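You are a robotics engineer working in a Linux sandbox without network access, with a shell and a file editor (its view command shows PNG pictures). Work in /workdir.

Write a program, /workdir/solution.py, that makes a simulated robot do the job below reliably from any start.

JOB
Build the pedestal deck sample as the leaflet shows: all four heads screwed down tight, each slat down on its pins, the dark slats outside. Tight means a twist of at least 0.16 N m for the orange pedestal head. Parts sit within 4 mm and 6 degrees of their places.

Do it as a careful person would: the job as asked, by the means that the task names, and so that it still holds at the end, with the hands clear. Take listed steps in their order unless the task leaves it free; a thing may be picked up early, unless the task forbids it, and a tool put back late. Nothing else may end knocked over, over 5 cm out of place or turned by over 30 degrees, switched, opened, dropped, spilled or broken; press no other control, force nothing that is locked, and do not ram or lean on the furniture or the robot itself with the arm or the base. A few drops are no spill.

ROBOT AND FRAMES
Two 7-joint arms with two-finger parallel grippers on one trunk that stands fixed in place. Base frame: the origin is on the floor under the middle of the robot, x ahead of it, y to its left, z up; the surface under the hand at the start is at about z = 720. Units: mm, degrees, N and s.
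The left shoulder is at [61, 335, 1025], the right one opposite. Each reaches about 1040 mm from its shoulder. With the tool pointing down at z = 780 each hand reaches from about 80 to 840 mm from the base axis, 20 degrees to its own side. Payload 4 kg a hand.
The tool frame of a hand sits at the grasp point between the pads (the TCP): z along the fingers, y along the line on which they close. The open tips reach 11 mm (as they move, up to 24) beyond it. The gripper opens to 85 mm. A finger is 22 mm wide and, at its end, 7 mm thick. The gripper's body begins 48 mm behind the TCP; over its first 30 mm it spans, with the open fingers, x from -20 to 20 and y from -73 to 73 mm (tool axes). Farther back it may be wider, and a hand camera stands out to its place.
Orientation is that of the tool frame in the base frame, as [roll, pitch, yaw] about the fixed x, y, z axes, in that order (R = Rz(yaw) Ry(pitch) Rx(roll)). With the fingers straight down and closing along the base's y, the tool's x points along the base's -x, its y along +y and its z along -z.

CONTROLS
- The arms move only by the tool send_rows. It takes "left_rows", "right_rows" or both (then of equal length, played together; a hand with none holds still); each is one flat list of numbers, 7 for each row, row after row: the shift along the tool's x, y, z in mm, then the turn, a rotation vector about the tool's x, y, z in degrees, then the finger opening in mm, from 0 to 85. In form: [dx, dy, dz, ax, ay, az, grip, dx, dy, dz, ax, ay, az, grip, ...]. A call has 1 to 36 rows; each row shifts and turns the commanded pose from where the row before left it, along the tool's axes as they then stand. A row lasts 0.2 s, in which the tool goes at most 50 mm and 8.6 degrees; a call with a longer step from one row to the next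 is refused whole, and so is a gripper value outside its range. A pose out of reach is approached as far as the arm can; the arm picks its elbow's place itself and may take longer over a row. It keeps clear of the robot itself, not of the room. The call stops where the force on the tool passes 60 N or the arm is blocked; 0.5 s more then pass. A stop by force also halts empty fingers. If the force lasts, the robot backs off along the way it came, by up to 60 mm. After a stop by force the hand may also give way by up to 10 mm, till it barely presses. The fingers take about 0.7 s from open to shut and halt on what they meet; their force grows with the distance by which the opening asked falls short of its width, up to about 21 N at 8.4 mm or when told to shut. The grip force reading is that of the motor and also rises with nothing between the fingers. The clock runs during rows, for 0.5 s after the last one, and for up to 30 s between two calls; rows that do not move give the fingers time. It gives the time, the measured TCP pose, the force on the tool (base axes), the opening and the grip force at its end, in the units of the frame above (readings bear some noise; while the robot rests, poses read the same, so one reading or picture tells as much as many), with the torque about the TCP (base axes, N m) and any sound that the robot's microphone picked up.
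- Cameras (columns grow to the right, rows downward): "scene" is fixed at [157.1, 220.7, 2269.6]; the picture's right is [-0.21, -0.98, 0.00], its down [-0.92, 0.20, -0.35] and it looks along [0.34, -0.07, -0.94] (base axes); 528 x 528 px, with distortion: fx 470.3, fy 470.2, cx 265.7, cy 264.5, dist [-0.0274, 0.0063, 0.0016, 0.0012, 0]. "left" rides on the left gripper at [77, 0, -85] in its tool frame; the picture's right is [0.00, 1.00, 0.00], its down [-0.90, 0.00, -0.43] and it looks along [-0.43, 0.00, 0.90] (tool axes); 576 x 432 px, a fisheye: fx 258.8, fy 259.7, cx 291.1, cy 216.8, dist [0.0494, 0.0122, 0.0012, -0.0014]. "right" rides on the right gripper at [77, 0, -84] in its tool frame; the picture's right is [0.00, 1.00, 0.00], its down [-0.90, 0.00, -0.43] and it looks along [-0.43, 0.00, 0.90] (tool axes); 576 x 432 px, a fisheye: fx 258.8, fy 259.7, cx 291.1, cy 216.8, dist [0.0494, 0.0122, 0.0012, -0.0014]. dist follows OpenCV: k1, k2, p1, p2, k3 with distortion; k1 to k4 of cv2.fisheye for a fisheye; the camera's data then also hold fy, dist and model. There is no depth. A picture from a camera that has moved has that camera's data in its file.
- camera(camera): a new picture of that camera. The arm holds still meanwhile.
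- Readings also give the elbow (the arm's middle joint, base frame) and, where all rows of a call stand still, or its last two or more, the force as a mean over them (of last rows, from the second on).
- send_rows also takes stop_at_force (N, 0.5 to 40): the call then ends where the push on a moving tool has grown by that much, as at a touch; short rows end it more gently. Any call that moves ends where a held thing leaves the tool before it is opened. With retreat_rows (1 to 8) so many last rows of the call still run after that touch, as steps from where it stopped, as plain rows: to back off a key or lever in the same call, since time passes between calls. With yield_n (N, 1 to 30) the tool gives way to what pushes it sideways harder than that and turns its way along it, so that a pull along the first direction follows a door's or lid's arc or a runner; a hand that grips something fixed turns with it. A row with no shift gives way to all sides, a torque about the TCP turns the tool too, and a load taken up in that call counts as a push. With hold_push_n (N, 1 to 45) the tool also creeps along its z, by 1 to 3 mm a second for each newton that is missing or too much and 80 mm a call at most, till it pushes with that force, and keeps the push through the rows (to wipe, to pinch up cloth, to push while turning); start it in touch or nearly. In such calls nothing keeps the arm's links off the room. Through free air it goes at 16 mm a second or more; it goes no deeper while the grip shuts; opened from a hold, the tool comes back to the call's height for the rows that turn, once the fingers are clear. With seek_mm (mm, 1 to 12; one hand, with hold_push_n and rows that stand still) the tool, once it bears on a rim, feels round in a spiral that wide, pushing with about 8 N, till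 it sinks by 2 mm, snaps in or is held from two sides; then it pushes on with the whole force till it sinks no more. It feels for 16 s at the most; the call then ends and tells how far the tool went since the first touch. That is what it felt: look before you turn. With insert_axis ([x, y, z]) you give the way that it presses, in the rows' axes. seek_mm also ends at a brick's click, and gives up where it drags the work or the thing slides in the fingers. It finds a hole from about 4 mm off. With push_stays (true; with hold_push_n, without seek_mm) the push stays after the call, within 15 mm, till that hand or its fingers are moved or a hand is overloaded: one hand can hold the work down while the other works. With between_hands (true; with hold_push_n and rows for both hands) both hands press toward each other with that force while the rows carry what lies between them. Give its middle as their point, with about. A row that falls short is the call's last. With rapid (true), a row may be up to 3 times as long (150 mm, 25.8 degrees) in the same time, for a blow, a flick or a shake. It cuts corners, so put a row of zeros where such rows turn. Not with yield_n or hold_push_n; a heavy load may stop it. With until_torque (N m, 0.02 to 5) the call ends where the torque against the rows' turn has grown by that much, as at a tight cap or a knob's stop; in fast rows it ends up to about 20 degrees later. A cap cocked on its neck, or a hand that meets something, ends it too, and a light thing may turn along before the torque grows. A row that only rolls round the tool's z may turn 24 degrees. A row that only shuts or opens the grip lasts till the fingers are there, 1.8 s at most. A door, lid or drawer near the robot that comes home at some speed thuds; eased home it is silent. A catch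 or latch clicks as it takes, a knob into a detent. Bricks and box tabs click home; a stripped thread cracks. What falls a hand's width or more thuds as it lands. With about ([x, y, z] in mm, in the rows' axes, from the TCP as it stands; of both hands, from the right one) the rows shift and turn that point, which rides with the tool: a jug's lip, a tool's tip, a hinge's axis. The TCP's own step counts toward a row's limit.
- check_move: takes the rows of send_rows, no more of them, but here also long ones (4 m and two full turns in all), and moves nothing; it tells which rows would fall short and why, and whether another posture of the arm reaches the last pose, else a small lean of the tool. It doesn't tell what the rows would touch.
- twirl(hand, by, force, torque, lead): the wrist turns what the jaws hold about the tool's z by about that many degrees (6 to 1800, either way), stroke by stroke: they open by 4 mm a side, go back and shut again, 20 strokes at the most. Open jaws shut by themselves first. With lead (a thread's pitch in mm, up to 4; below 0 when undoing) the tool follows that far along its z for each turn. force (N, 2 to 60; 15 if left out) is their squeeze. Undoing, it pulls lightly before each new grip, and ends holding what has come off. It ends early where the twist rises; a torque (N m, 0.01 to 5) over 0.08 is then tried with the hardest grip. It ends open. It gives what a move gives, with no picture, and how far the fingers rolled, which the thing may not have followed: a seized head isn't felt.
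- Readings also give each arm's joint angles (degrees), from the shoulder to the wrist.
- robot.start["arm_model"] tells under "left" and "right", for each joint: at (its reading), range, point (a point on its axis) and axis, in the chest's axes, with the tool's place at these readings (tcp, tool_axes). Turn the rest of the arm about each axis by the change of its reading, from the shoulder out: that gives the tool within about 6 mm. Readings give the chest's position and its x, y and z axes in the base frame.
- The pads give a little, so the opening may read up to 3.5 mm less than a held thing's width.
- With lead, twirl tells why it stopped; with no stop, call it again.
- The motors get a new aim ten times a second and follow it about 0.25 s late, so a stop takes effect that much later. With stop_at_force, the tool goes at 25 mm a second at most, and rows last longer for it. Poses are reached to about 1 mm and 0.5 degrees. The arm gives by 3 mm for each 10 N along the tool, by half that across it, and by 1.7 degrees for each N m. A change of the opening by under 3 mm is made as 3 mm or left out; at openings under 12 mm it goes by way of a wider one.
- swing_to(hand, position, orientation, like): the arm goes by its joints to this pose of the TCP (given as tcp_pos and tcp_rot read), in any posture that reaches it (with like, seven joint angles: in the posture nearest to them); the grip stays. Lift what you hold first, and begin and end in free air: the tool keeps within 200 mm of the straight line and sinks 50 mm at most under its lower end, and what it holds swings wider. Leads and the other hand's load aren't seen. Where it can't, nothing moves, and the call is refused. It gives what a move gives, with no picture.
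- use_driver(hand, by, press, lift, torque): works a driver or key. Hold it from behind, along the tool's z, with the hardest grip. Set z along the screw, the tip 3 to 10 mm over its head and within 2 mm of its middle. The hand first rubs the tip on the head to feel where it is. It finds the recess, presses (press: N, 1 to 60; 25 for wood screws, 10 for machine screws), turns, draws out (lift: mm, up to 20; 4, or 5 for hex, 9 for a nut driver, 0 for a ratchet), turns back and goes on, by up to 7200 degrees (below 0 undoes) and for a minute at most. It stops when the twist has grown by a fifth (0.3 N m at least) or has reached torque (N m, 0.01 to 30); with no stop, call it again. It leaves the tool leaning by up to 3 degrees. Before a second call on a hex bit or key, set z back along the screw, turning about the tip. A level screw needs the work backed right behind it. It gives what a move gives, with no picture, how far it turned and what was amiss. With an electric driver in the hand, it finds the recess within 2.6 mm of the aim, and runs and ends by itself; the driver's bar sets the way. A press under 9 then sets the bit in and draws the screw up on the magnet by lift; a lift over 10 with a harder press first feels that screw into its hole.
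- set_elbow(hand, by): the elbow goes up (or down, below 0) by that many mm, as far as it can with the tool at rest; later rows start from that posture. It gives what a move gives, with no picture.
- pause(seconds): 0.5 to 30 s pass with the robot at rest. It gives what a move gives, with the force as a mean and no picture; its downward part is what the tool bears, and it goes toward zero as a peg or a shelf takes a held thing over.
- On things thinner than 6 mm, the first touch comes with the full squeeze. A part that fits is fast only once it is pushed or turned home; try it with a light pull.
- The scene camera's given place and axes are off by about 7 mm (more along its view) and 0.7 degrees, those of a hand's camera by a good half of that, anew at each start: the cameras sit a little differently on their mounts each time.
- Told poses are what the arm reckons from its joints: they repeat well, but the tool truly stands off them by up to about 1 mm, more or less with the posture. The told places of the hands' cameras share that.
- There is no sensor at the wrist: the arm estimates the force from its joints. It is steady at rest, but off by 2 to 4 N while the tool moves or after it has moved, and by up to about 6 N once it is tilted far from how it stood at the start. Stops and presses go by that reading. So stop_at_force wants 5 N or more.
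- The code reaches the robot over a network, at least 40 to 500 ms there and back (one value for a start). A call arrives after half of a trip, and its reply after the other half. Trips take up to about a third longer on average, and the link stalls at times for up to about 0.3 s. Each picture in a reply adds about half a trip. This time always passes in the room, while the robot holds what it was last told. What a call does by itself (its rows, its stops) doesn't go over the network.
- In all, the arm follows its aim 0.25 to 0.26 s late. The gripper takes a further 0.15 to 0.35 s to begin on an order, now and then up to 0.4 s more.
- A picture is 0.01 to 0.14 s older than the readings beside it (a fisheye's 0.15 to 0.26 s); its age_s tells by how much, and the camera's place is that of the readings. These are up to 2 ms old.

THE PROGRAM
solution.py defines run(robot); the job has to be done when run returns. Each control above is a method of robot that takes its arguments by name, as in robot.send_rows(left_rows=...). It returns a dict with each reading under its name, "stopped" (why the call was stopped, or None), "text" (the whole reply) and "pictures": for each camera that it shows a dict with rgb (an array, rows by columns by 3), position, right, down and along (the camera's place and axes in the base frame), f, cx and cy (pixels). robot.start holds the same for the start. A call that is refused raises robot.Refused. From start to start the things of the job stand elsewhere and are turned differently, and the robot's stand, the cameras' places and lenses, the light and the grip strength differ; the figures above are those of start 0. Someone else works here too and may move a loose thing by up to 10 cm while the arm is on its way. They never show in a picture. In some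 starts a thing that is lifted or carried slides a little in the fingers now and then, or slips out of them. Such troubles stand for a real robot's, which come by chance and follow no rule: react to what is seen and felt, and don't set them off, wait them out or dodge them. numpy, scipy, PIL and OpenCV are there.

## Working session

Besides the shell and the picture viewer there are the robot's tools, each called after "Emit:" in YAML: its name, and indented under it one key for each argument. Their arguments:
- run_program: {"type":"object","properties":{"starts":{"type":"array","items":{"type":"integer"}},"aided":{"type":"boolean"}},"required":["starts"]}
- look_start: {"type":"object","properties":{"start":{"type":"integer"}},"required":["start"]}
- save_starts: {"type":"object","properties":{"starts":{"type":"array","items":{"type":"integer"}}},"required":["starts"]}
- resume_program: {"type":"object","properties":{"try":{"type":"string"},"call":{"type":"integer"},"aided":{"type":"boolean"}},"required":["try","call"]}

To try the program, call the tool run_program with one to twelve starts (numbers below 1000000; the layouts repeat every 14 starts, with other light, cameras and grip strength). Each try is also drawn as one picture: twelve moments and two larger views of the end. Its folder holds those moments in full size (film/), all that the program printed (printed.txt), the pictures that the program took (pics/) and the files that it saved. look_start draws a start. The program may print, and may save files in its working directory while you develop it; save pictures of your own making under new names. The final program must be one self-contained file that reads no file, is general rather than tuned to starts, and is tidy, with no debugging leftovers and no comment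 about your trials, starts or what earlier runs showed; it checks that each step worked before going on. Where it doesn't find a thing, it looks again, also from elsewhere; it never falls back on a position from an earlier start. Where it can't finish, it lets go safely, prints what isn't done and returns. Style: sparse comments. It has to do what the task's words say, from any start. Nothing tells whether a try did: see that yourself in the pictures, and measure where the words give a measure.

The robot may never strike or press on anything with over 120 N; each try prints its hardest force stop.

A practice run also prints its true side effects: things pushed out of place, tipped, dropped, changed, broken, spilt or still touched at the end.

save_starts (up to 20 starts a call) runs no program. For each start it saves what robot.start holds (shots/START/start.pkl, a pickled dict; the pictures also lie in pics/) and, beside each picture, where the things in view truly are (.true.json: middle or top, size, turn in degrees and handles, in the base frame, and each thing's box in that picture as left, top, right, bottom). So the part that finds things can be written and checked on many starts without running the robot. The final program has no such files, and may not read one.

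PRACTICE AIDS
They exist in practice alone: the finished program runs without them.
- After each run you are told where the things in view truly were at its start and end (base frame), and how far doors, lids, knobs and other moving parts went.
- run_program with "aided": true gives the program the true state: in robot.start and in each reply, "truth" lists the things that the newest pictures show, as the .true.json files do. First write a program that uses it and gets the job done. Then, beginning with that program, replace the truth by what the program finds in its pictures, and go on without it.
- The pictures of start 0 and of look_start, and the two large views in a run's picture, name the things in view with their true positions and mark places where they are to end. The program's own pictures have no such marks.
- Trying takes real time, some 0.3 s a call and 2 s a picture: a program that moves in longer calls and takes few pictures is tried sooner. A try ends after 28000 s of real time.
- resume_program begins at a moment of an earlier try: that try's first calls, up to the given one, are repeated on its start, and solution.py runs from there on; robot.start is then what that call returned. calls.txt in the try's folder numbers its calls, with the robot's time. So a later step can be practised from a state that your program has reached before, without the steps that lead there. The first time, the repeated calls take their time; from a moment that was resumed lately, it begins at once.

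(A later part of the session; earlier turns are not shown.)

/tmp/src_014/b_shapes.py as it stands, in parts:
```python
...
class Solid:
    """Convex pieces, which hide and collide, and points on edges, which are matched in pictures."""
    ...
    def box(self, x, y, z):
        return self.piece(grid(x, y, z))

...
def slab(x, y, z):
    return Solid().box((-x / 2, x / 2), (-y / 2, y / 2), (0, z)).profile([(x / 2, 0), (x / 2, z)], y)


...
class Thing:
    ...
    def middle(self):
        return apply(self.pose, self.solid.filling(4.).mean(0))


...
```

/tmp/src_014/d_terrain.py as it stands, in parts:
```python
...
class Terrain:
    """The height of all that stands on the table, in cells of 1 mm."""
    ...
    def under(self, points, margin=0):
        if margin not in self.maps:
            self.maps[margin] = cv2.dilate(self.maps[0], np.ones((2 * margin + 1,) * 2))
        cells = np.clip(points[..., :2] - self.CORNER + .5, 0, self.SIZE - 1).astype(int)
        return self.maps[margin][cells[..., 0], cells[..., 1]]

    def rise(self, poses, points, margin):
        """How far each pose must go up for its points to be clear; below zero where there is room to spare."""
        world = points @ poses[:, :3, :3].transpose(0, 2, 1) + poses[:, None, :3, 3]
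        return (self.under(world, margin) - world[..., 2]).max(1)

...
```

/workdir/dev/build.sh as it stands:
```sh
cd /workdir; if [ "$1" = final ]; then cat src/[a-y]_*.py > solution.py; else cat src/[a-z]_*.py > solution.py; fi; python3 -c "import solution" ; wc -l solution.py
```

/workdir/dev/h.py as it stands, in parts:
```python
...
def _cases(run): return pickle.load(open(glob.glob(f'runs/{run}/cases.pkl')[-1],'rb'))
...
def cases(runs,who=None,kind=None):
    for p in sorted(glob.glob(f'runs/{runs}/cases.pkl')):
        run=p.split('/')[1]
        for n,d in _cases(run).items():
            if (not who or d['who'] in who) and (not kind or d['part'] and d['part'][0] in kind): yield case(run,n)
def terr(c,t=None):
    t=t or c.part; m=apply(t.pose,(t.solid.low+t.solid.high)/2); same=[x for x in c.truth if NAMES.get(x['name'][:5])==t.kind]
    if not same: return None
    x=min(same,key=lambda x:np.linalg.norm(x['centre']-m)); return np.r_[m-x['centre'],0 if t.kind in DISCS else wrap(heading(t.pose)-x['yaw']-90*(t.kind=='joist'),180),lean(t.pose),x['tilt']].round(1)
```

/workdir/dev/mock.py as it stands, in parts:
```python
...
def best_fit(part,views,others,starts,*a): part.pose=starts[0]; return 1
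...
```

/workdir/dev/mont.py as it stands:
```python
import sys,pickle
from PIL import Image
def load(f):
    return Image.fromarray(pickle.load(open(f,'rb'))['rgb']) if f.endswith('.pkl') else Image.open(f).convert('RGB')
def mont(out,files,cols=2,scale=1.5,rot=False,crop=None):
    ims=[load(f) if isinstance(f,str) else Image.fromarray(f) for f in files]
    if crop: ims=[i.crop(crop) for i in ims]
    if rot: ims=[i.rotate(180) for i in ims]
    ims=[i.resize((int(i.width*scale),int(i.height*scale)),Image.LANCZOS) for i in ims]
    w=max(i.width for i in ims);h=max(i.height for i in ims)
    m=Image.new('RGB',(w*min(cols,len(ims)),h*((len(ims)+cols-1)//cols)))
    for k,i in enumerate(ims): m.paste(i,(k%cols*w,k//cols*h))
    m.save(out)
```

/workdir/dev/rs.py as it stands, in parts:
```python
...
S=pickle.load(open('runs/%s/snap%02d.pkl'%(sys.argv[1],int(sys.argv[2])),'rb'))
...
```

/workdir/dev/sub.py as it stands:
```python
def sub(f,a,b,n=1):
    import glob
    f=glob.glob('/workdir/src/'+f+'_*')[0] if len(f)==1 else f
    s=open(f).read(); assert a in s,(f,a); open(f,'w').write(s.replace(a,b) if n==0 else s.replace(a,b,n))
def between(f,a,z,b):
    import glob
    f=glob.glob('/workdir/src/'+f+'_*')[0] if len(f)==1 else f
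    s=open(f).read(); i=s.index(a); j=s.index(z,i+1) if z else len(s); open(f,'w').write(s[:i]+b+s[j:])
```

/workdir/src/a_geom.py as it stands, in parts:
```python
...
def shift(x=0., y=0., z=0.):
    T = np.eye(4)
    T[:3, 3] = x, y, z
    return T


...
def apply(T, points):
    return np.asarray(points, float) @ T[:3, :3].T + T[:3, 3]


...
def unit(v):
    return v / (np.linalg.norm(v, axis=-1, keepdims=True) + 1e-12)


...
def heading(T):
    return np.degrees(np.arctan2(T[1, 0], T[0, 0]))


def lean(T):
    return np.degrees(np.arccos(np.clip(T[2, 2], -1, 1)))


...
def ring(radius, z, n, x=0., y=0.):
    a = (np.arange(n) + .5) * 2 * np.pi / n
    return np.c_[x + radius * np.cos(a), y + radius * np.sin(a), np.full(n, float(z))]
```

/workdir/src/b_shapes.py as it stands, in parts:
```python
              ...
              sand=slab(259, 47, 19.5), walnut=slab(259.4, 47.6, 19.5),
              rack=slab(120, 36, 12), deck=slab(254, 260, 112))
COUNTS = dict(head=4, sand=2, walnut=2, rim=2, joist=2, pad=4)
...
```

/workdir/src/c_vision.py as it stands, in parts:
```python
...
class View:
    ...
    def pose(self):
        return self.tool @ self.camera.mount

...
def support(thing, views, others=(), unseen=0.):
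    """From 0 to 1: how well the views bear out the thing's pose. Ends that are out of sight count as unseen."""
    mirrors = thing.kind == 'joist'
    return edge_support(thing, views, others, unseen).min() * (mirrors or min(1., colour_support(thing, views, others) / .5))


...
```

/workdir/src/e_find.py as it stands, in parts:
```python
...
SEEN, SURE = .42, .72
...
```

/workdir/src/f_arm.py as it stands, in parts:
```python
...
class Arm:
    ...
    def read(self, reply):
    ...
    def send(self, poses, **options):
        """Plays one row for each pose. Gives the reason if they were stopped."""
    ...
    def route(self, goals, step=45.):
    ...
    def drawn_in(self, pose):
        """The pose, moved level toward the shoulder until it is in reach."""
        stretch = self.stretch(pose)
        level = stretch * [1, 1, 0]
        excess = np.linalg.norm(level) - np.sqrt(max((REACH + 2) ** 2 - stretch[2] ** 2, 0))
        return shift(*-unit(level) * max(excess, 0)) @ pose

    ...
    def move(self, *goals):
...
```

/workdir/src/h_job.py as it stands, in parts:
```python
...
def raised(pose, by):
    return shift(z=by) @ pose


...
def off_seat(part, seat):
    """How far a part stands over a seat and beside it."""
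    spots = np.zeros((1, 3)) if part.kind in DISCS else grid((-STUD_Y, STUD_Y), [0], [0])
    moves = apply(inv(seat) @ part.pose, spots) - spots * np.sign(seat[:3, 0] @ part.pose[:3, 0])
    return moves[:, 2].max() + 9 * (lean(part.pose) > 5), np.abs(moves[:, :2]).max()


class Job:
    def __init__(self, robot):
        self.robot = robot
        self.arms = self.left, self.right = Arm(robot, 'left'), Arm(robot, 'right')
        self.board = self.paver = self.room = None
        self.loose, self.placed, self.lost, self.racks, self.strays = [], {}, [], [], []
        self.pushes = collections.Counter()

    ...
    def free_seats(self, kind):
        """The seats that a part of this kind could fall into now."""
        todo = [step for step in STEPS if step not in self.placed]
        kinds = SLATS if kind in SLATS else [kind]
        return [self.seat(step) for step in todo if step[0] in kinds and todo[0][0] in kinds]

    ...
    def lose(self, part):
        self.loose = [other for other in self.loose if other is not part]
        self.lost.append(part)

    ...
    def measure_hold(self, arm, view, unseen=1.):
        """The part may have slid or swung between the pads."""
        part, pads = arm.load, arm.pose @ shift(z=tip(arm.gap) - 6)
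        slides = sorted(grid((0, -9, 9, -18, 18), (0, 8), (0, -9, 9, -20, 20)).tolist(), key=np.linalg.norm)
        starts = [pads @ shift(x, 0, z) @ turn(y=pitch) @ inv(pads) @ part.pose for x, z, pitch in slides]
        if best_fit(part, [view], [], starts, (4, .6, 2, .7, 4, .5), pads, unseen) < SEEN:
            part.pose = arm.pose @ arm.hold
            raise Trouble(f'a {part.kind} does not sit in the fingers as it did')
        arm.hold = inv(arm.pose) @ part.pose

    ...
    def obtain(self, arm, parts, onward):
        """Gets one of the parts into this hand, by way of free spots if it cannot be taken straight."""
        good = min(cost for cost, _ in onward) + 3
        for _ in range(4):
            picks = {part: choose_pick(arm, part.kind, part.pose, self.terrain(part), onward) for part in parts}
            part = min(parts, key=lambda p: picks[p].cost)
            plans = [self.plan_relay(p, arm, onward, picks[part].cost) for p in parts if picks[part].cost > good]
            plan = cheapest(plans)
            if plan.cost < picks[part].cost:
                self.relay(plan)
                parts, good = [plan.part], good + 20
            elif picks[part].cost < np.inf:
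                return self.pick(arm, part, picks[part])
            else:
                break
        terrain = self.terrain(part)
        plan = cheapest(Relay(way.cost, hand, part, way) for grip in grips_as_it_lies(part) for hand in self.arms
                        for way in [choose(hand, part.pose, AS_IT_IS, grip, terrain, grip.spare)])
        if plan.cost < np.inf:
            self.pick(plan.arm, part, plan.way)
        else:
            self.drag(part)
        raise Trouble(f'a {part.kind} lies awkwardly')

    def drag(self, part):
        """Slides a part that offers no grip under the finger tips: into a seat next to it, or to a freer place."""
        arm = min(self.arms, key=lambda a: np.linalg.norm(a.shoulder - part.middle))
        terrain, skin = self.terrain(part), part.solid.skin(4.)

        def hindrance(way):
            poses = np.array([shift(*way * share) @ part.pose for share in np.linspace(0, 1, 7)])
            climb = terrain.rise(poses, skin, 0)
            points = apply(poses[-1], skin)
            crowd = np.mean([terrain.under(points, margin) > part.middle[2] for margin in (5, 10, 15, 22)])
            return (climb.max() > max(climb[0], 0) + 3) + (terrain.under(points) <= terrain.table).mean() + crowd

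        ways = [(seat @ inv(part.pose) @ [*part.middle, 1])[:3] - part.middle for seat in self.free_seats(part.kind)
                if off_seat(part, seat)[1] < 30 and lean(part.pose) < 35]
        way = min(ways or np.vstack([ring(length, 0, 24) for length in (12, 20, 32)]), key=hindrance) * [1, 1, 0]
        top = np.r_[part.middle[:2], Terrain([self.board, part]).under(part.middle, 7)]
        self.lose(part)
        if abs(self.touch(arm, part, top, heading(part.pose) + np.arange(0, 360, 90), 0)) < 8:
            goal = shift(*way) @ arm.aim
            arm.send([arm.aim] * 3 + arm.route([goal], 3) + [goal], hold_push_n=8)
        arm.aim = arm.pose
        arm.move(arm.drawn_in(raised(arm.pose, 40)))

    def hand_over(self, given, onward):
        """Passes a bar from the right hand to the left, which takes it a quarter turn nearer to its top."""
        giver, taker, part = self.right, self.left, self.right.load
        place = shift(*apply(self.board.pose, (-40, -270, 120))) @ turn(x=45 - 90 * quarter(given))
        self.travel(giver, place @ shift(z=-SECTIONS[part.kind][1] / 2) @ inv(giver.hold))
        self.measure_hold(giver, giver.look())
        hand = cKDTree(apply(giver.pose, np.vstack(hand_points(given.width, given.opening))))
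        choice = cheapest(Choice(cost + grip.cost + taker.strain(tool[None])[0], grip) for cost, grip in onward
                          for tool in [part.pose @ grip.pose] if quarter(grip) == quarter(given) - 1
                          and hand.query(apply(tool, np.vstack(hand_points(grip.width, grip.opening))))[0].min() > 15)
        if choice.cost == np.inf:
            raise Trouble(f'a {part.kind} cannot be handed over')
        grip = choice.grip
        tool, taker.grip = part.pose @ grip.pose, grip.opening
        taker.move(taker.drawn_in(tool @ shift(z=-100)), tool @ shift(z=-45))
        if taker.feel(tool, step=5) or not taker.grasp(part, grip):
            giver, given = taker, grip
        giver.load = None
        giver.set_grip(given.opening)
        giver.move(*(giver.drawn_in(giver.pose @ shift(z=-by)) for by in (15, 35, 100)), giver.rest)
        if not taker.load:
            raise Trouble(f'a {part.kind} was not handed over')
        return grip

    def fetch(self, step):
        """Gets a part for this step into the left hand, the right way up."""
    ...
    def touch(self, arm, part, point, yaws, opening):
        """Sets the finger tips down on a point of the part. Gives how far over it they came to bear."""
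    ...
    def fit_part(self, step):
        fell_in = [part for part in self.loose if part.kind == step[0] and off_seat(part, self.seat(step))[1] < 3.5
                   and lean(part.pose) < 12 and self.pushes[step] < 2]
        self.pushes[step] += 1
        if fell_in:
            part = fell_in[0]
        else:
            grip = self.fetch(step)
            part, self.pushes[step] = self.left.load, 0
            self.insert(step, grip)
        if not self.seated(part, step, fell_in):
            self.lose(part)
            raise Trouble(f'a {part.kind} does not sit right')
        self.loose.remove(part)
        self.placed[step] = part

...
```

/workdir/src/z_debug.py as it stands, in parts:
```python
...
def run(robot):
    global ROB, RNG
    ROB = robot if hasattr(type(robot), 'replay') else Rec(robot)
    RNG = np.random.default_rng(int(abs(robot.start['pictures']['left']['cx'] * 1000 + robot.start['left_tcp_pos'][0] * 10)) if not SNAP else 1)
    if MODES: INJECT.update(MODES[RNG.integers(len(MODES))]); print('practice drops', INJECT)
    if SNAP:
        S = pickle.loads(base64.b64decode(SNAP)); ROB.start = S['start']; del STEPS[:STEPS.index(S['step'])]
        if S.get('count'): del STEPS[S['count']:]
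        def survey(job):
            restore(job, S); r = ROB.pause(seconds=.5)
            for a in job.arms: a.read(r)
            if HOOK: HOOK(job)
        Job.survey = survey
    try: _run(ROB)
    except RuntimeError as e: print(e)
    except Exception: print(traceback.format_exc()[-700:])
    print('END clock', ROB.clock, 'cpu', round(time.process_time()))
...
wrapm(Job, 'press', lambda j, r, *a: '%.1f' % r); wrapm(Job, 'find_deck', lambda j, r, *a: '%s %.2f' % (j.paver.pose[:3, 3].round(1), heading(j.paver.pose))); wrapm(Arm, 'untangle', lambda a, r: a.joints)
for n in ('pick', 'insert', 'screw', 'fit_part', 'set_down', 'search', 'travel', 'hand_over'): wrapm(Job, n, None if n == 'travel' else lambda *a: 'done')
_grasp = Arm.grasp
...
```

View /tmp/m.png

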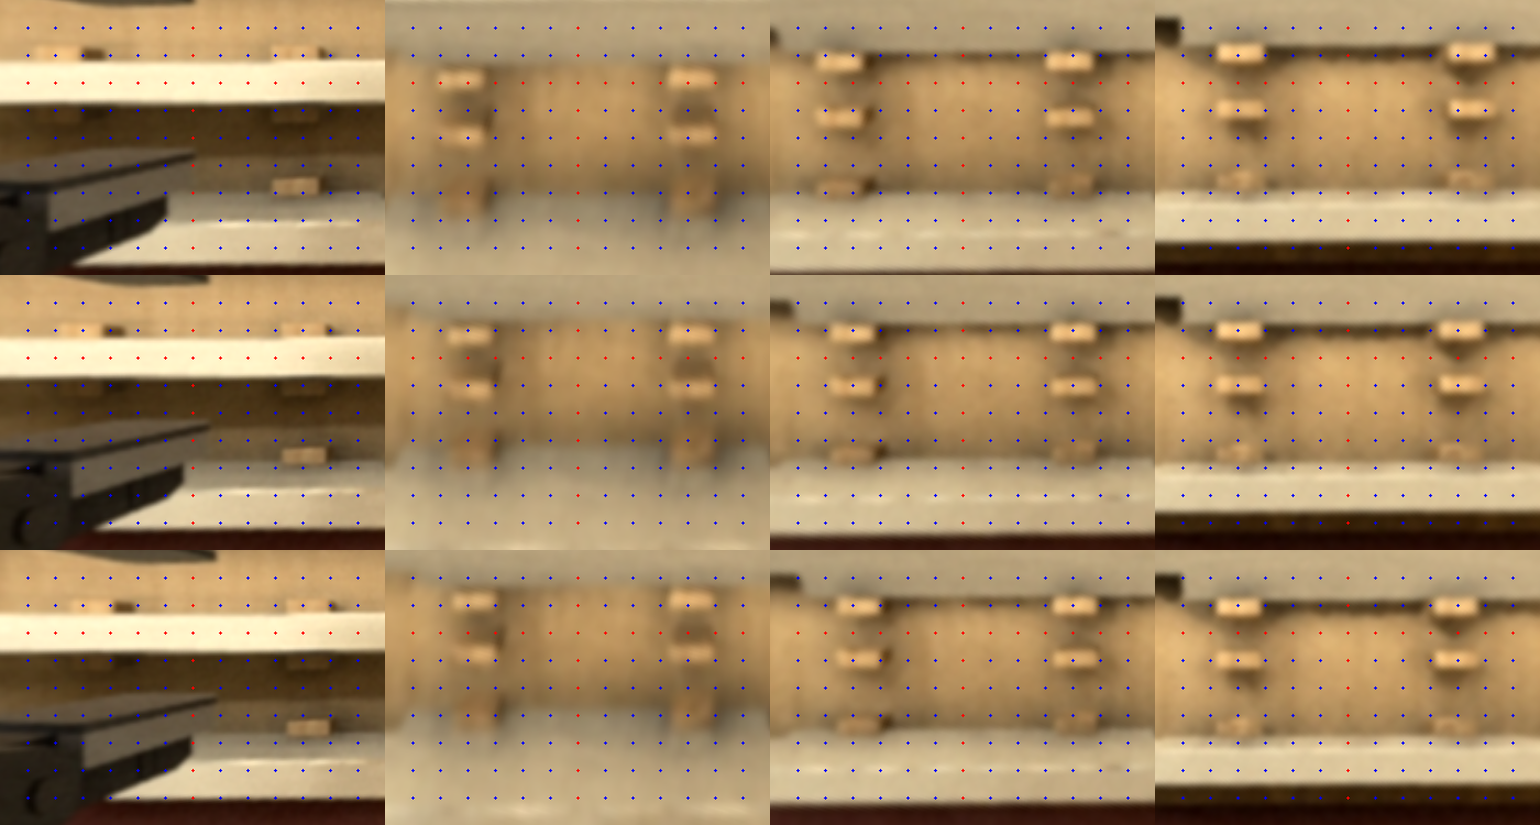

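```bash
cd /workdir; export OMP_NUM_THREADS=1 OPENBLAS_NUM_THREADS=1; cp -r src /tmp/src_017; cat > /tmp/e.py <<'EOF'
exec(open('dev/sub.py').read())
sub('b',"rack=slab(120, 36, 12), deck","rack=Solid().box((-49, -31), (-14, 14), (0, 14)).box((31, 49), (-14, 14), (0, 14)),\n              deck")
sub('h',"""        \"\"\"The part may have slid or swung between the pads.\"\"\"
""","""        \"\"\"The part may have swung between the pads or slid down them, but not up.\"\"\"
""")
sub('h',"""        if best_fit(part, [view], [], starts, (4, .6, 2, .7, 4, .5), pads, unseen) < SEEN:
""","""        for sliding in (2, .05):
            merit = best_fit(part, [view], [], starts, (4, .6, sliding, .7, 4, .5), pads, unseen)
            if (part.pose @ inv(arm.pose @ arm.hold) @ pads)[2, 3] < pads[2, 3] + 1:
                break
        if merit < SEEN:
""")
between('h',"    def drag(self, part):","    def hand_over(",'''    def drags(self, part):
        """Ways to free a part, with their costs: into a seat next to it, to a clearer place, or a neighbour away."""
        terrain, skin = self.terrain(part), part.solid.skin(4.)
        leaning, surface = np.abs(part.pose[2, :3]).max() < .92, cKDTree(apply(part.pose, skin))
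        ways = [apply(seat @ inv(part.pose), part.middle) - part.middle for seat in self.free_seats(part.kind)
                if off_seat(part, seat)[1] < 30 and lean(part.pose) < 35]
        for way in ways or np.vstack([ring(length, 0, 24) for length in (12, 20, 32)]):
            poses = np.array([shift(*way[:2] * share) @ part.pose for share in np.linspace(0, 1, 7)])
            climb, points = terrain.rise(poses, skin, 0), apply(poses[-1], skin)
            crowd = np.mean([terrain.under(points, margin) > part.middle[2] for margin in (5, 10, 15, 22)])
            off_board = (terrain.under(points) <= terrain.table).mean()
            yield crowd + off_board + leaning + (climb.max() > max(climb[0], 0) + 3), part, way * [1, 1, 0]
        for other in self.loose:
            points = apply(other.pose, other.solid.skin(4.))
            if other is not part and surface.query(points)[0].min() < 12:
                way = 40 * unit((other.middle - surface.data[surface.query(other.middle)[1]]) * [1, 1, 0])
                covered = Terrain([self.board, part]).under(other.middle, 8) > points[:, 2].max()
                yield .6 + covered + 2 * (terrain.under(points + way) <= terrain.table).mean(), other, way

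    def drag(self, options):
        """Slides a part under the finger tips, in the best of these ways that has not failed before."""
        def cost(option):
            hindrance, thing, way = option
            return hindrance + sum(np.linalg.norm(start - thing.middle) < 10 and unit(way) @ unit(earlier) > .6
                                   for start, earlier in self.dragged)

        _, part, way = min(options, key=cost)
        arm = min(self.arms, key=lambda a: np.linalg.norm(a.shoulder - part.middle))
        top = np.r_[part.middle[:2], Terrain([self.board, part]).under(part.middle, 7)]
        self.dragged.append((part.middle, way))
        self.lose(part)
        if abs(self.touch(arm, part, top, heading(part.pose) + np.arange(0, 360, 90), 0)) < 8:
            goal = shift(*way) @ arm.aim
            arm.send([arm.aim] * 3 + arm.route([goal], 3) + [goal], hold_push_n=8)
        arm.aim = arm.pose
        arm.move(arm.drawn_in(raised(arm.pose, 40)))

''')
sub('h',"            self.drag(part)\n","            self.drag(self.drags(part))\n")
sub('h',"self.pushes = collections.Counter()","self.pushes, self.dragged = collections.Counter(), []")
sub('z',"'travel', 'hand_over')","'travel', 'hand_over', 'drag')")
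EOF
python3 /tmp/e.py; sh dev/build.sh; cat dev/rs.py; cat dev/x_tumble.py
```

```text
1930 solution.py
# python3 dev/rs.py RUN STEP [COUNT] [HOOKFILE]: builds a solution.py that resumes from a snapshot
import sys,pickle,base64,os
import numpy as np
os.system('sh dev/build.sh')
S=pickle.load(open('runs/%s/snap%02d.pkl'%(sys.argv[1],int(sys.argv[2])),'rb'))
def fix(t):
    T=np.array(t[1]); u,_,v=np.linalg.svd(T[:3,:3]); T[:3,:3]=u@v; return t[0],T.tolist()
for k in ('paver','board'): S[k]=fix(S[k])
for k in ('loose','racks','lost'): S[k]=[fix(t) for t in S[k]]
S['placed']={k:fix(t) for k,t in S['placed'].items()}
if len(sys.argv)>3: S['count']=int(sys.argv[3])
def plain(o):
    if isinstance(o,dict): return {k:plain(v) for k,v in o.items()}
    if isinstance(o,np.ndarray): return o.tolist()
    return o
s=open('solution.py').read().replace('SNAP = None','SNAP = %r'%base64.b64encode(pickle.dumps(plain(S))))
if len(sys.argv)>4: s+='\n'+open(sys.argv[4]).read()
open('solution.py','w').write(s); print('call',S['call'],S['step']); print(np.round(S['paver'][1],2)[:3,3],[(k,np.round(t[1],1)[:3,3].tolist()) for k,t in S['placed'].items()][-3:])

PLANS = []
def _seat(self, step):
    kind, x, y = step
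    if kind in ('head', 'pad', 'joist'): return self.paver.pose @ shift(x, y, dict(head=HEAD_LOOSE, pad=PAD_SEAT, joist=JOIST_SEAT)[kind])
    return self.paver.pose @ shift(x, y, JOIST_SEAT + (.5 if kind == 'rim' else 28)) @ turn(z=90)
Job.seat = _seat
wrapm(Job, 'drag', lambda *a: 'done'); wrapm(Job, 'touch', lambda j, r, *a: '%.1f' % r)
def upset(job, kind, how):
    options = []
    for part in job.loose:
        if part.kind == kind:
            for arm in job.arms:
                c = choose_pick(arm, kind, part.pose, job.terrain(part), [(0, g) for g in grips(kind)]); options.append((c.cost + RNG.random(), arm, part, c))
    _, arm, part, c = min(options, key=lambda o: o[0])
    grip = job.pick(arm, part, c); terrain = job.terrain(part); skin = part.solid.skin(4.)
    hand = np.vstack(hand_points(grip.width, min(grip.width + 30, 85)))
    for i in range(3000):
        roll, high = RNG.choice([-1, 1]) * RNG.uniform(40, 62) * (how == 'roll'), RNG.uniform(10, 45)
        y = RNG.uniform(-450, 150) if kind in ('head', 'pad', 'joist') else RNG.uniform(-60, 400)
        if how == 'deck': y = RNG.uniform(-110, 110)
        pose = job.paver.pose @ shift(RNG.uniform(-60, 60), y, 0) @ turn(z=RNG.uniform(0, 360)) @ turn(x=roll)
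        if how == 'beside':
            other = RNG.choice([o for o in job.loose if o is not part and o.kind in SLATS]); high = 22
            pose = other.pose @ shift(RNG.uniform(-9, 9), RNG.choice([-1, 1]) * RNG.uniform(51, 57)) @ turn(z=RNG.choice([0, 180]))
            if terrain.rise(pose[None], skin, 1)[0] > 4 and i < 200: continue
        pose = raised(pose, terrain.rise(pose[None], skin, 1)[0] + high); tool = pose @ inv(arm.hold)
        tool = raised(tool, max(0, terrain.rise(tool[None], hand, 5)[0] + 5))
        if np.isfinite(arm.strain(tool[None], 7)[0]) and np.linalg.norm(arm.stretch(tool)) < 715: break
    job.travel(arm, tool); arm.load = None; arm.set_grip(min(grip.width + 30, 85)); arm.move(arm.drawn_in(arm.pose @ shift(z=-50)))
    log('INJECTED', kind, how, part.middle.round(), round(roll), round(high)); job.lose(part)
def _run(robot):
    job = Job(robot); job.survey()
    plan = [PLANS[i] for i in RNG.permutation(len(PLANS))]
    for kind, how in plan:
        step = next(s for s in STEPS if s[0] == kind); t0 = ROB.clock; log('STEP', kind, how); job.strays = []
        try: upset(job, kind, how)
        except Trouble as e:
            print('upset failed', e)
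            if isinstance(e, Slipped): job.lose(e.part)
        for _ in range(6):
            try:
                job.free_hands()
                while job.lost: part = job.lost.pop(); job.search(part.kind, part.middle)
                if job.missing(kind): print(kind, how, 'LOST'); break
                grip = job.fetch(step); arm = job.left; part = arm.load
                job.set_down(arm, grip, job.place(arm, part, grip, list(job.spots(part, {arm})[0]), job.terrain(part)).spot)
                job.still_there(part, [arm.look()], 2); print(kind, how, 'OK', round(ROB.clock - t0), err(part).split('|')[-1]); break
            except (Trouble, robot.Refused) as e:
                print('   ', e)
                if isinstance(e, Slipped): job.lose(e.part)
        else: print(kind, how, 'FAILED'); break
        if ROB.clock > STOP: break
```

```bash
cd /workdir; python3 dev/rs.py 017_start12 10 1; cat /tmp/rp1.txt /tmp/rp2.txt
```

```text
1930 solution.py
call 401 ('rim', 114.0, 0)
[687.27 181.74 731.9 ] [(('pad', -52.0, -85.0), [635.1, 97.3, 786.8]), (('joist', 0, 85.0), [687.9, 266.5, 795.0]), (('joist', 0, -85.0), [686.8, 96.6, 795.1])]
017_start66 93
017_start67 99
017_start45 121
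017_start48 91
017_start43 95
```

Emit:
resume_program:
  try: "017_start12"
  call: 401
  aided: true

```text
start 12: the program ran to its end; ended at 998 s after 0 calls; force stops 0; side effects: none; picture: runs/018_start12/film.png
truly, at the start (base frame, mm): black joist pad middle [554.0, -331.0, 735.0], turned -19.0 degrees; black joist pad middle [699.0, -373.0, 735.0], turned -75.0 degrees; black joist pad middle [789.0, -336.0, 735.0], turned 128.0 degrees; black joist pad middle [830.0, -187.0, 732.0], turned -165.0 degrees; aluminum joist middle [833.0, -12.0, 749.0], turned -92.0 degrees; ivory rim board middle [668.0, 688.0, 754.0], turned 0.0 degrees; aluminum joist middle [673.0, -70.0, 750.0], turned -90.0 degrees; ivory rim board middle [668.0, 733.0, 754.0], turned 0.0 degrees; walnut deck slat middle [673.0, 378.0, 741.0], turned 0.0 degrees; sand deck slat middle [673.0, 458.0, 741.0], turned 0.0 degrees; sand deck slat middle [673.0, 618.0, 741.0], turned 0.0 degrees; walnut deck slat middle [673.0, 538.0, 741.0], turned 0.0 degrees; orange pedestal head middle [573.0, -152.0, 757.0], turned 180.0 degrees; orange pedestal head middle [556.0, -242.0, 757.0], turned 24.0 degrees; orange pedestal head middle [716.0, -140.0, 757.0], turned -179.0 degrees; orange pedestal head middle [668.0, -242.0, 757.0], turned 180.0 degrees
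truly, at the end (base frame, mm): black joist pad middle [740.0, 267.0, 790.0], turned -17.0 degrees; black joist pad middle [740.0, 98.0, 790.0], turned -75.0 degrees; black joist pad middle [636.0, 267.0, 790.0], turned 130.0 degrees; black joist pad middle [636.0, 98.0, 790.0], turned -167.0 degrees; aluminum joist middle [688.0, 97.0, 813.0], turned -90.0 degrees; ivory rim board middle [668.0, 688.0, 754.0], turned 0.0 degrees; aluminum joist middle [689.0, 267.0, 813.0], turned -90.0 degrees; ivory rim board middle [668.0, 733.0, 754.0], turned 0.0 degrees; walnut deck slat middle [673.0, 378.0, 741.0], turned 0.0 degrees; sand deck slat middle [673.0, 458.0, 741.0], turned 0.0 degrees; sand deck slat middle [673.0, 618.0, 741.0], turned 0.0 degrees; walnut deck slat middle [673.0, 538.0, 741.0], turned 0.0 degrees; orange pedestal head middle [740.0, 267.0, 782.0], turned -179.0 degrees; orange pedestal head middle [740.0, 97.0, 782.0], turned 26.0 degrees; orange pedestal head middle [636.0, 267.0, 782.0], turned -178.0 degrees; orange pedestal head middle [636.0, 97.0, 782.0], turned -178.0 degrees
ution.py", line 1810, in run
    job, todo = Job(robot), list(STEPS)
                ~~~^^^^^^^
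  File "solution.py", line 1220, in __init__
    self.arms = self.left, self.right = Arm(robot, 'left'), Arm(robot, 'right')
                                        ~~~^^^^^^^^^^^^^^^
  File "solution.py", line 874, in __init__
    self.first_view = View(robot.start['pictures'][name], self.camera, self.pose, self.gap)
                      ~~~~^^^^^^^^^^^^^^^^^^^^^^^^^^^^^^^^^^^^^^^^^^^^^^^^^^^^^^^^^^^^^^^^^
  File "solution.py", line 359, in __init__
    rgb = cv2.GaussianBlur(np.asarray(picture['rgb'], np.float32), (0, 0), .7)
                                      ~~~~~~~^^^^^^^
KeyError: 'rgb'

END clock 0 cpu 2
```

```bash
cd /workdir; python3 - <<'EOF'
exec(open('dev/sub.py').read())
sub('z',"        if S.get('count')","        for p in ROB.start['pictures'].values(): p['rgb'] = np.zeros((432, 576, 3))\n        if S.get('count')")
EOF
python3 dev/rs.py 017_start12 10 1
```

```text
1931 solution.py
call 401 ('rim', 114.0, 0)
[687.27 181.74 731.9 ] [(('pad', -52.0, -85.0), [635.1, 97.3, 786.8]), (('joist', 0, 85.0), [687.9, 266.5, 795.0]), (('joist', 0, -85.0), [686.8, 96.6, 795.1])]
```

Emit:
resume_program:
  try: "017_start12"
  call: 401
  aided: true

```text
start 12: the program ran to its end; ended at 1047 s after 26 calls; force stops 0; side effects: none; picture: runs/019_start12/film.png
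truly, at the start (base frame, mm): black joist pad middle [554.0, -331.0, 735.0], turned -19.0 degrees; black joist pad middle [699.0, -373.0, 735.0], turned -75.0 degrees; black joist pad middle [789.0, -336.0, 735.0], turned 128.0 degrees; black joist pad middle [830.0, -187.0, 732.0], turned -165.0 degrees; aluminum joist middle [833.0, -12.0, 749.0], turned -92.0 degrees; ivory rim board middle [668.0, 688.0, 754.0], turned 0.0 degrees; aluminum joist middle [673.0, -70.0, 750.0], turned -90.0 degrees; ivory rim board middle [668.0, 733.0, 754.0], turned 0.0 degrees; walnut deck slat middle [673.0, 378.0, 741.0], turned 0.0 degrees; sand deck slat middle [673.0, 458.0, 741.0], turned 0.0 degrees; sand deck slat middle [673.0, 618.0, 741.0], turned 0.0 degrees; walnut deck slat middle [673.0, 538.0, 741.0], turned 0.0 degrees; orange pedestal head middle [573.0, -152.0, 757.0], turned 180.0 degrees; orange pedestal head middle [556.0, -242.0, 757.0], turned 24.0 degrees; orange pedestal head middle [716.0, -140.0, 757.0], turned -179.0 degrees; orange pedestal head middle [668.0, -242.0, 757.0], turned 180.0 degrees
truly, at the end (base frame, mm): black joist pad middle [740.0, 267.0, 790.0], turned -17.0 degrees; black joist pad middle [740.0, 98.0, 790.0], turned -75.0 degrees; black joist pad middle [636.0, 267.0, 790.0], turned 130.0 degrees; black joist pad middle [636.0, 98.0, 790.0], turned -167.0 degrees; aluminum joist middle [688.0, 97.0, 813.0], turned -90.0 degrees; ivory rim board middle [802.0, 181.0, 818.0], turned -90.0 degrees; aluminum joist middle [689.0, 267.0, 813.0], turned -90.0 degrees; ivory rim board middle [668.0, 733.0, 754.0], turned 0.0 degrees; walnut deck slat middle [673.0, 378.0, 741.0], turned 0.0 degrees; sand deck slat middle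 [673.0, 458.0, 741.0], turned 0.0 degrees; sand deck slat middle [673.0, 618.0, 741.0], turned 0.0 degrees; walnut deck slat middle [673.0, 538.0, 741.0], turned 0.0 degrees; orange pedestal head middle [740.0, 267.0, 782.0], turned -179.0 degrees; orange pedestal head middle [740.0, 97.0, 782.0], turned 26.0 degrees; orange pedestal head middle [636.0, 267.0, 782.0], turned -178.0 degrees; orange pedestal head middle [636.0, 97.0, 782.0], turned -178.0 degrees
truly, parts that move: vice screw bar turns from 0 (shut) to 200 (open) degrees: -0 at the start, -0 to -0 on the way, -0 at the end
The deck sample is built.
END clock 1046.9 cpu 2
```

```bash
cd /workdir; cat > /tmp/hook.py <<'EOF'
def HOOK(job):
    job.left.aim = job.left.pose; job.left.grip = 0
    part = min((p for p in job.loose if p.kind == 'rim'), key=lambda p: p.pose[1, 3]); part.pose = shift(0, -60) @ part.pose; job.lose(part)
EOF
python3 dev/rs.py 017_start12 10 6 /tmp/hook.py
```

```text
1931 solution.py
call 401 ('rim', 114.0, 0)
[687.27 181.74 731.9 ] [(('pad', -52.0, -85.0), [635.1, 97.3, 786.8]), (('joist', 0, 85.0), [687.9, 266.5, 795.0]), (('joist', 0, -85.0), [686.8, 96.6, 795.1])]
```

Emit:
resume_program:
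  try: "017_start12"
  call: 408
  aided: true

```text
start 12: the program ran to its end; ended at 1553 s after 207 calls; force stops 0; side effects: none; picture: runs/020_start12/film.png
truly, at the start (base frame, mm): black joist pad middle [554.0, -331.0, 735.0], turned -19.0 degrees; black joist pad middle [699.0, -373.0, 735.0], turned -75.0 degrees; black joist pad middle [789.0, -336.0, 735.0], turned 128.0 degrees; black joist pad middle [830.0, -187.0, 732.0], turned -165.0 degrees; aluminum joist middle [833.0, -12.0, 749.0], turned -92.0 degrees; ivory rim board middle [668.0, 688.0, 754.0], turned 0.0 degrees; aluminum joist middle [673.0, -70.0, 750.0], turned -90.0 degrees; ivory rim board middle [668.0, 733.0, 754.0], turned 0.0 degrees; walnut deck slat middle [673.0, 378.0, 741.0], turned 0.0 degrees; sand deck slat middle [673.0, 458.0, 741.0], turned 0.0 degrees; sand deck slat middle [673.0, 618.0, 741.0], turned 0.0 degrees; walnut deck slat middle [673.0, 538.0, 741.0], turned 0.0 degrees; orange pedestal head middle [573.0, -152.0, 757.0], turned 180.0 degrees; orange pedestal head middle [556.0, -242.0, 757.0], turned 24.0 degrees; orange pedestal head middle [716.0, -140.0, 757.0], turned -179.0 degrees; orange pedestal head middle [668.0, -242.0, 757.0], turned 180.0 degrees
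truly, at the end (base frame, mm): black joist pad middle [740.0, 267.0, 790.0], turned -17.0 degrees; black joist pad middle [740.0, 98.0, 790.0], turned -75.0 degrees; black joist pad middle [636.0, 267.0, 790.0], turned 130.0 degrees; black joist pad middle [636.0, 98.0, 790.0], turned -167.0 degrees; aluminum joist middle [688.0, 97.0, 813.0], turned -90.0 degrees; ivory rim board middle [801.0, 181.0, 818.0], turned -90.0 degrees; aluminum joist middle [688.0, 267.0, 813.0], turned -90.0 degrees; ivory rim board middle [668.0, 733.0, 754.0], turned 0.0 degrees; walnut deck slat middle [673.0, 378.0, 741.0], turned 0.0 degrees; sand deck slat middle [673.0, 458.0, 741.0], turned 0.0 degrees; sand deck slat middle [673.0, 618.0, 741.0], turned 0.0 degrees; walnut deck slat middle [673.0, 538.0, 741.0], turned 0.0 degrees; orange pedestal head middle [740.0, 267.0, 782.0], turned -179.0 degrees; orange pedestal head middle [740.0, 97.0, 782.0], turned 26.0 degrees; orange pedestal head middle [636.0, 267.0, 782.0], turned -178.0 degrees; orange pedestal head middle [636.0, 97.0, 782.0], turned -178.0 degrees
truly, parts that move: vice screw bar turns from 0 (shut) to 200 (open) degrees: -0 at the start, -0 to -0 on the way, -0 at the end
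Trouble: a rim lies awkwardly.
Trouble: a rim lies awkwardly.
Trouble: a rim lies awkwardly.
Trouble: a rim lies awkwardly.
Trouble: a rim lies awkwardly.
Trouble: a rim lies awkwardly.
Trouble: a rim lies awkwardly.
Trouble: a rim lies awkwardly.
Trouble: a rim lies awkwardly.
Trouble: a rim lies awkwardly.
Trouble: a rim lies awkwardly.
Trouble: a rim lies awkwardly.
Trouble: a rim lies awkwardly.
Trouble: a rim lies awkwardly.
Trouble: a rim lies awkwardly.
Trouble: a rim lies awkwardly.
Not done: rim, rim, sand, sand, walnut, walnut
END clock 1552.6 cpu 96
```

```bash
cd /workdir; cut -c1-180 runs/020_start12/dbg.txt | head -60; sed -n '400,412p' runs/017_start12/calls.txt | cut -c1-200
```

```text
#1 t1017 STEP ('rim', 114.0, 0)
#2 t1021     l 12 to [678.3 592.2 951.9] err [ 1.6  0.6 -0.2] 0.4 gap 85.2 F [0.6, 1.3, -0.7] j [-43  26  97  88] t -0.06
#4 t1024     l 13 to [668.7 625.9 951.9] err [ 0.7  0.4 -0.2] 0.1 gap 85.2 F [-0.5, -0.9, -0.7] j [-32  25  96  -7] t -0.01
#6 t1028     l 13 to [648.1 654.2 951.9] err [ 1.2 -0.2 -0.4] 0.2 gap 85.2 F [0.4, -2.2, 0.0] j [ -20   28   94 -102] t 0.06
#7 t1028   still_there merit 0.82 moved [-1.3  0.3  0.6] [ 0.  -0.1 -0. ]; sand at [672.4 456.2 741.1] yaw -0.2 lean 0.1 | err [-0.6 -1.8  0.1] yaw -0.2 tilt 0
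#7 t1028   still_there merit 0.83 moved [-0.1  0.1  0.4] [ 0.  -0.1 -0. ]; sand at [673.1 615.8 740.6] yaw -0.2 lean 0.1 | err [ 0.1 -2.2 -0.4] yaw -0.2 tilt 0
#7 t1028   still_there merit 0.95 moved [0.1 0.1 0.1] [ 0.3  0.1 -0. ]; walnut at [673.5 535.9 740.6] yaw -0.3 lean 0.4 | err [ 0.5 -2.1 -0.4] yaw -0.3 tilt 0
#7 t1028   still_there merit 0.81 moved [ 0.4 -0.1  0.7] [ 0.3 -0.1 -0. ]; rim at [669.3 730.9 755.7] yaw -0.2 lean 0.4 | err [ 1.3 -2.1  1.7] yaw -0.2 tilt 0
#7 t1028   take_stock 
      rim at [669.3 730.9 755.7] yaw -0.2 lean 0.4 | err [ 1.3 -2.1  1.7] yaw -0.2 tilt 0
#8 t1050     l 26 to [678.  205.  911.9] err [-0.6 -0.1 -0.5] 0.2 gap 85.2 F [-0.3, -0.4, 1.5] j [-47  33 102  39] t -0.05
#10 t1054     l 14 to [664.  172.5 911.9] err [-0.3  0.8 -0.1] 0.3 gap 85.2 F [1.7, 1.5, -1.8] j [-39  67  68 -61] t -0.04
#12 t1058     l 15 to [696.5 158.5 911.9] err [-0.8 -0.  -0.1] 0.2 gap 85.2 F [0.4, -0.8, -1.0] j [ -31   63   60 -127] t -0.04
#14 t1061     l 9 to [676.  486.9 971.9] err [-0.5 -0.1 -0.5] 0.3 gap 85.2 F [1.2, 1.1, -0.7] j [-27  42  89 -91] t 0.08
#16 t1064     l 10 to [651.8 659.6 951.9] err [-0.2  0.2  0.3] 0.3 gap 85.2 F [0.8, 0.2, -0.1] j [-36  24  97  -7] t 0.07
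#18 t1068     l 12 to [ 300.   370.  1014.9] err [-0.4 -0.4 -0.3] 0.1 gap 85.2 F [-0.1, 0.5, -2.3] j [-51 118  69  23] t 0.12
#19 t1071     r 11 to [ 679.8 -292.5  961.9] err [ 0.2 -0.6 -0.8] 0.1 gap 85.2 F [-0.9, 1.7, 0.3] j [ 5 50 83 74] t 0.03
#21 t1074     r 11 to [ 701.1 -247.1  961.9] err [-0.6 -0.  -0.2] 0.1 gap 85.2 F [0.4, 0.9, 0.3] j [21 41 89 -3] t 0.12
#23 t1077     r 11 to [ 643.8 -253.2  961.9] err [-0.5 -0.1 -0.4] 0.2 gap 85.2 F [0.7, 0.8, 0.7] j [ 39  61  82 -76] t 0.21
#25 t1080     r 7 to [659.6  -4.2 941.9] err [-0.6 -0.3  0.4] 0.3 gap 85.2 F [-0.4, 0.7, 0.8] j [ 35  25  97 -94] t -0.12
#27 t1083     r 11 to [622.2  58.1 931.9] err [-0.3 -0.4  0.5] 0.2 gap 85.2 F [-0.2, -0.1, 1.1] j [ 24  26  94 -20] t 0.13
#28 t1083   take_stock 
      rim at [669.3 730.9 755.7] yaw -0.2 lean 0.4 | err [ 1.3 -2.1  1.7] yaw -0.2 tilt 0
      rim at [790.5 205.5 846. ] yaw 89.9 lean 0.4 | err [-0.5 -1.5  1. ] yaw -0.1 tilt 0
#28 t1083   search done
#29 t1117     r 14 to [ 300.  -370.  1014.9] err [-0.3  0.3 -0. ] 0.2 gap 85.2 F [-0.1, 0.6, 1.6] j [ 39 120  68   0] t 0.06
#30 t1121     l 13 to [787.  206.1 933.5] err [-0.5 -0.1 -0.5] 0.2 gap 0.0 F [0.4, -0.4, 0.2] j [-38  16  91 -15] t 0.03
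#31 t1122     l 5 to [787.1 206.  913.5] err [-0.4 -0.2 -0.3] 0.2 gap 0.0 F [-0.1, 1.1, -0.6] j [-38  21  87 -17] t 0.08
#32 t1126     l 18 to [787.1 206.  881.5] err [ 0.7 -0.5 12. ] 0.6 gap 0.0 F [-0.1, 0.0, 2.3] j [-38  26  83 -19] t 0.09 STOP row 16 (left hand): the force on the tool changed by a
#33 t1130     l 13 to [798.6 181.2 893.5] err [  1.8   0.1 -14.6] 0.7 gap 0.0 F [-1.4, 0.4, 3.9] j [-36  13  88 -16] t -0.02
#34 t1131     l 2 to [787.3 184.  918.9] err [-0.2 -1.  -3.6] 0.1 gap 0.0 F [0.4, -0.4, -0.9] j [-36  17  89 -17] t 0.03
#34 t1131   drag done
#34 t1131 !! fit_part a rim lies awkwardly
#35 t1135     l 15 to [752.5 178.2 949.7] err [-0.2 -0.1 -1.4] 0.4 gap 84.8 F [0.1, 0.3, -1.5] j [-48  30  89  85] t 0.13
#37 t1138     l 13 to [764.  210.  950.3] err [-0.5  0.  -2.9] 0.5 gap 84.8 F [-0.4, 0.1, 0.2] j [-36  27  88  -9] t -0.01
#39 t1142     l 13 to [763.7 243.7 949.7] err [-0.5  0.4 -1.2] 0.1 gap 84.8 F [-1.3, -1.0, -0.4] j [ -24   30   85 -104] t -0.05
#40 t1142   find_deck [687.6 181.5 731.8] -0.40
#40 t1142   take_stock 
      rim at [669.3 730.9 755.7] yaw -0.2 lean 0.4 | err [ 1.3 -2.1  1.7] yaw -0.2 tilt 0
      rim at [801.  198.  831.1] yaw 89.6 lean 0.4 | err [-1.  -2.   1.1] yaw -0.4 tilt 0
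#40 t1142   search done
#41 t1174     l 13 to [796.9 198.7 918.5] err [ 0.1 -0.6 -0.8] 0.3 gap 0.0 F [-0.3, 0.1, 0.3] j [-34  21  85 -16] t -0.05
#42 t1176     l 5 to [796.9 198.7 898.5] err [-0.6  0.2 -1.1] 0.4 gap 0.0 F [-1.4, -0.4, -0.6] j [-34  26  81 -18] t -0.07
#43 t1180     l 18 to [796.9 198.7 866.5] err [ 1.2  0.7 12.3] 0.4 gap 0.0 F [-0.3, 0.5, 2.7] j [-33  28  79 -18] t -0.02 STOP row 16 (left hand): the force on the tool changed by 
#44 t1183     l 10 to [798.6 181.9 878.8] err [-0.1 -0.4 -9. ] 0.4 gap 0.0 F [-0.1, -0.7, 0.0] j [-33  26  79 -19] t 0.09
#45 t1184     l 2 to [798.5 181.5 909.8] err [0.2 0.6 0. ] 0.1 gap 0.0 F [-1.7, 0.2, 1.3] j [-33  19  85 -17] t 0.11
#45 t1184   drag done
#45 t1184 !! fit_part a rim lies awkwardly
#46 t1188     l 15 to [759.2 171.9 949.1] err [-0.2 -0.4  0.5] 0.1 gap 85.2 F [0.5, -1.0, -0.6] j [-44  27  88  87] t 0.08
#48 t1192     l 14 to [767.2 204.  949.1] err [-0.3  0.4  0.4] 0.3 gap 85.2 F [-0.8, 0.5, -0.8] j [-33  31  84  -9] t 0.07
#50 t1196     l 14 to [770.8 237.  949.1] err [-0.2  0.4  0.3] 0.2 gap 85.2 F [-0.1, 0.1, -0.9] j [ -20   28   85 -102] t -0.01
#51 t1196   find_deck [687.4 181.3 731.7] -0.29
#51 t1196   take_stock 
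      rim at [669.3 730.9 755.7] yaw -0.2 lean 0.4 | err [ 1.3 -2.1  1.7] yaw -0.2 tilt 0
      rim at [801.5 179.8 818.9] yaw 89.6 lean 0.5 | err [-0.5 -1.2  0.9] yaw -0.4 tilt 0
#51 t1196   search done
#52 t1201     l 13 to [797.4 180.7 906.3] err [-0.4 -0.4  0.2] 0.1 gap 0.0 F [-1.2, 0.2, 0.1] j [-27  21  84 -16] t 0.06
#53 t1204     l 6 to [797.4 180.7 886.3] err [-0.1  0.1  1.1] 0.1 gap 0.0 F [-1.0, 1.0, -1.0] j [-27  24  80 -17] t -0.05
#54 t1207     l 18 to [797.4 180.7 854.3] err [ 0.8  1.  12.6] 0.5 gap 0.0 F [0.3, 1.0, 2.5] j [-29  28  77 -19] t 0.01 STOP row 16 (left hand): the force on the tool changed by as
#55 t1209     l 5 to [798.1 182.4 866.9] err [ 1.6 -0.8 -1.3] 0.2 gap 0.0 F [-1.0, 0.5, 8.2] j [-29  27  77 -18] t 0.05
400 997.9 s send_rows
401 998.1 s camera
402 1002.5 s send_rows
403 1002.7 s camera
404 1006.8 s send_rows
405 1007.0 s camera
406 1008.7 s send_rows
407 1010.4 s send_rows
408 1012.7 s send_rows
409 1015.5 s send_rows
410 1015.7 s camera
411 1019.4 s send_rows
412 1019.6 s camera
```

```bash
cd /workdir; export OMP_NUM_THREADS=1 OPENBLAS_NUM_THREADS=1; cat > /tmp/e.py <<'EOF'
exec(open('dev/sub.py').read())
sub('h',"""        self.pushes[step] += 1
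        if fell_in:
            part = fell_in[0]
        else:
            grip = self.fetch(step)
            part, self.pushes[step] = self.left.load, 0
""","""        self.pushes[step] = self.pushes[step] + 1 if fell_in else 0
        if fell_in:
            part = fell_in[0]
        else:
            grip = self.fetch(step)
            part = self.left.load
""")
sub('h',"""            off_board = (terrain.under(points) <= terrain.table).mean()
            yield crowd + off_board + leaning""","""            off_board = (terrain.under(points) <= terrain.table).mean()
            far = max(np.linalg.norm((part.middle + way - self.nearest_arm(part).shoulder)[:2]) - 710, 0) / 200
            yield crowd + off_board + far + leaning""")
sub('h',"""        arm = min(self.arms, key=lambda a: np.linalg.norm(a.shoulder - part.middle))
        top = np.r_[""","""        arm, top = self.nearest_arm(part), np.r_[""")
sub('h',"    def drags(self, part):","""    def nearest_arm(self, part):
        return min(self.arms, key=lambda arm: np.linalg.norm(arm.shoulder - part.middle))

    def drags(self, part):""")
EOF
python3 /tmp/e.py; sh dev/build.sh; for f in runs/01[3-7]*/dbg.txt; do awk -v f=$f '/ grasp /{g=substr($2,2); inj=0} /INJECTED/{inj=1} /left the fingers/{if(!inj){split(f,a,"/"); print a[2], $4, $6, substr($2,2)-g}}' $f; done | column -c 160; cat /tmp/rp1.txt
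```

```text
1934 solution.py
017_start12 118
017_start13 113
017_start46 103
017_start63 95
017_start64 107bash: column: command not found
```

```bash
cd /workdir; export OMP_NUM_THREADS=1 OPENBLAS_NUM_THREADS=1; cat > /tmp/t.py <<'EOF'
exec(open('dev/h.py').read())
import types
D=collections.defaultdict(list)
for run in ('017_start13','017_start45','017_start66','017_start67','017_start64','017_start46'):
    last=None
    for c in cases(run,('insert','set_down','hand_over')):
        arm=types.SimpleNamespace(load=c.part,pose=c.pose,gap=c.gap,hold=inv(c.pose)@c.part.pose)
        if last and c.n-last[0]<=2: arm.hold=last[1]; c.part.pose=c.pose@arm.hold
        try: Job.measure_hold(None,arm,c.view,0 if c.who=='insert' else 1)
        except Trouble as e: print(run,c.n,e); continue
        last=c.n,arm.hold; e=terr(c)
        if e is not None:
            D[c.part.kind].append(e)
            if np.abs(e[:3]).max()>2.5: print(run,c.n,c.part.kind,e,round(support(c.part,[c.view]),2))
    _cases.cache_clear()
for k,v in D.items(): print(k,len(v),np.mean(v,0)[:4],np.std(v,0)[:4])
EOF
python3 /tmp/t.py
```

```text
017_start13 308 pad [-1.1  0.6 -2.7  0.   0.7  1. ] 0.73
017_start13 461 sand [-0.6 -0.8 -3.3 -0.2  1.7  0. ] 0.87
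017_start13 495 walnut [-0.3 -0.8 -2.6 -0.8  2.1  1. ] 0.77
017_start13 497 walnut [-0.  -0.1 -2.6  0.1  3.1  1. ] 0.73
017_start13 517 walnut [-0.6 -0.3 -3.2  0.3  2.3  1. ] 0.75
017_start45 387 joist [ -0.5   8.   -7.1   0.9 135.1  44. ] 0.9
017_start45 394 a joist does not sit in the fingers as it did
017_start45 480 rim [ 0.  -1.3  4.1 -0.   0.7  3. ] 0.83
017_start67 294 pad [-0.3  0.8 -2.7  0.   0.8  0. ] 0.76
017_start67 329 pad [-1.2  2.  -2.8  0.   0.7  0. ] 0.82
017_start67 337 pad [-0.7  1.4 -2.6  0.   0.4  1. ] 0.8
017_start67 456 sand [-0.   1.4 -2.7 -0.3  1.3  0. ] 0.9
017_start64 151 head [-10.6  19.3   2.    0.   83.3  91. ] 0.71
017_start64 164 a head does not sit in the fingers as it did
017_start64 523 walnut [-0.1 -1.2 -3.3 -0.6  3.1  1. ] 0.67
017_start46 394 joist [-0.  -0.7 -3.1 -0.1  2.8  0. ] 0.64
017_start46 396 joist [ 0.2  0.4 -2.9 -0.2  0.5  2. ] 0.66
head 37 [-0.23  0.46 -0.15  0.  ] [1.77 3.17 0.65 0.  ]
pad 58 [-0.53  0.29 -1.25  0.  ] [0.54 0.62 0.8  0.  ]
joist 16 [-0.23  0.65 -0.61 -2.21] [0.53 1.98 2.02 9.07]
rim 13 [ 0.01 -0.38 -0.18 -0.18] [0.39 0.96 1.46 0.37]
walnut 32 [-0.02 -0.11 -1.07 -0.08] [0.42 0.66 1.07 0.35]
sand 13 [-0.32 -0.3  -1.55 -0.08] [0.24 0.69 0.8  0.28]
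```

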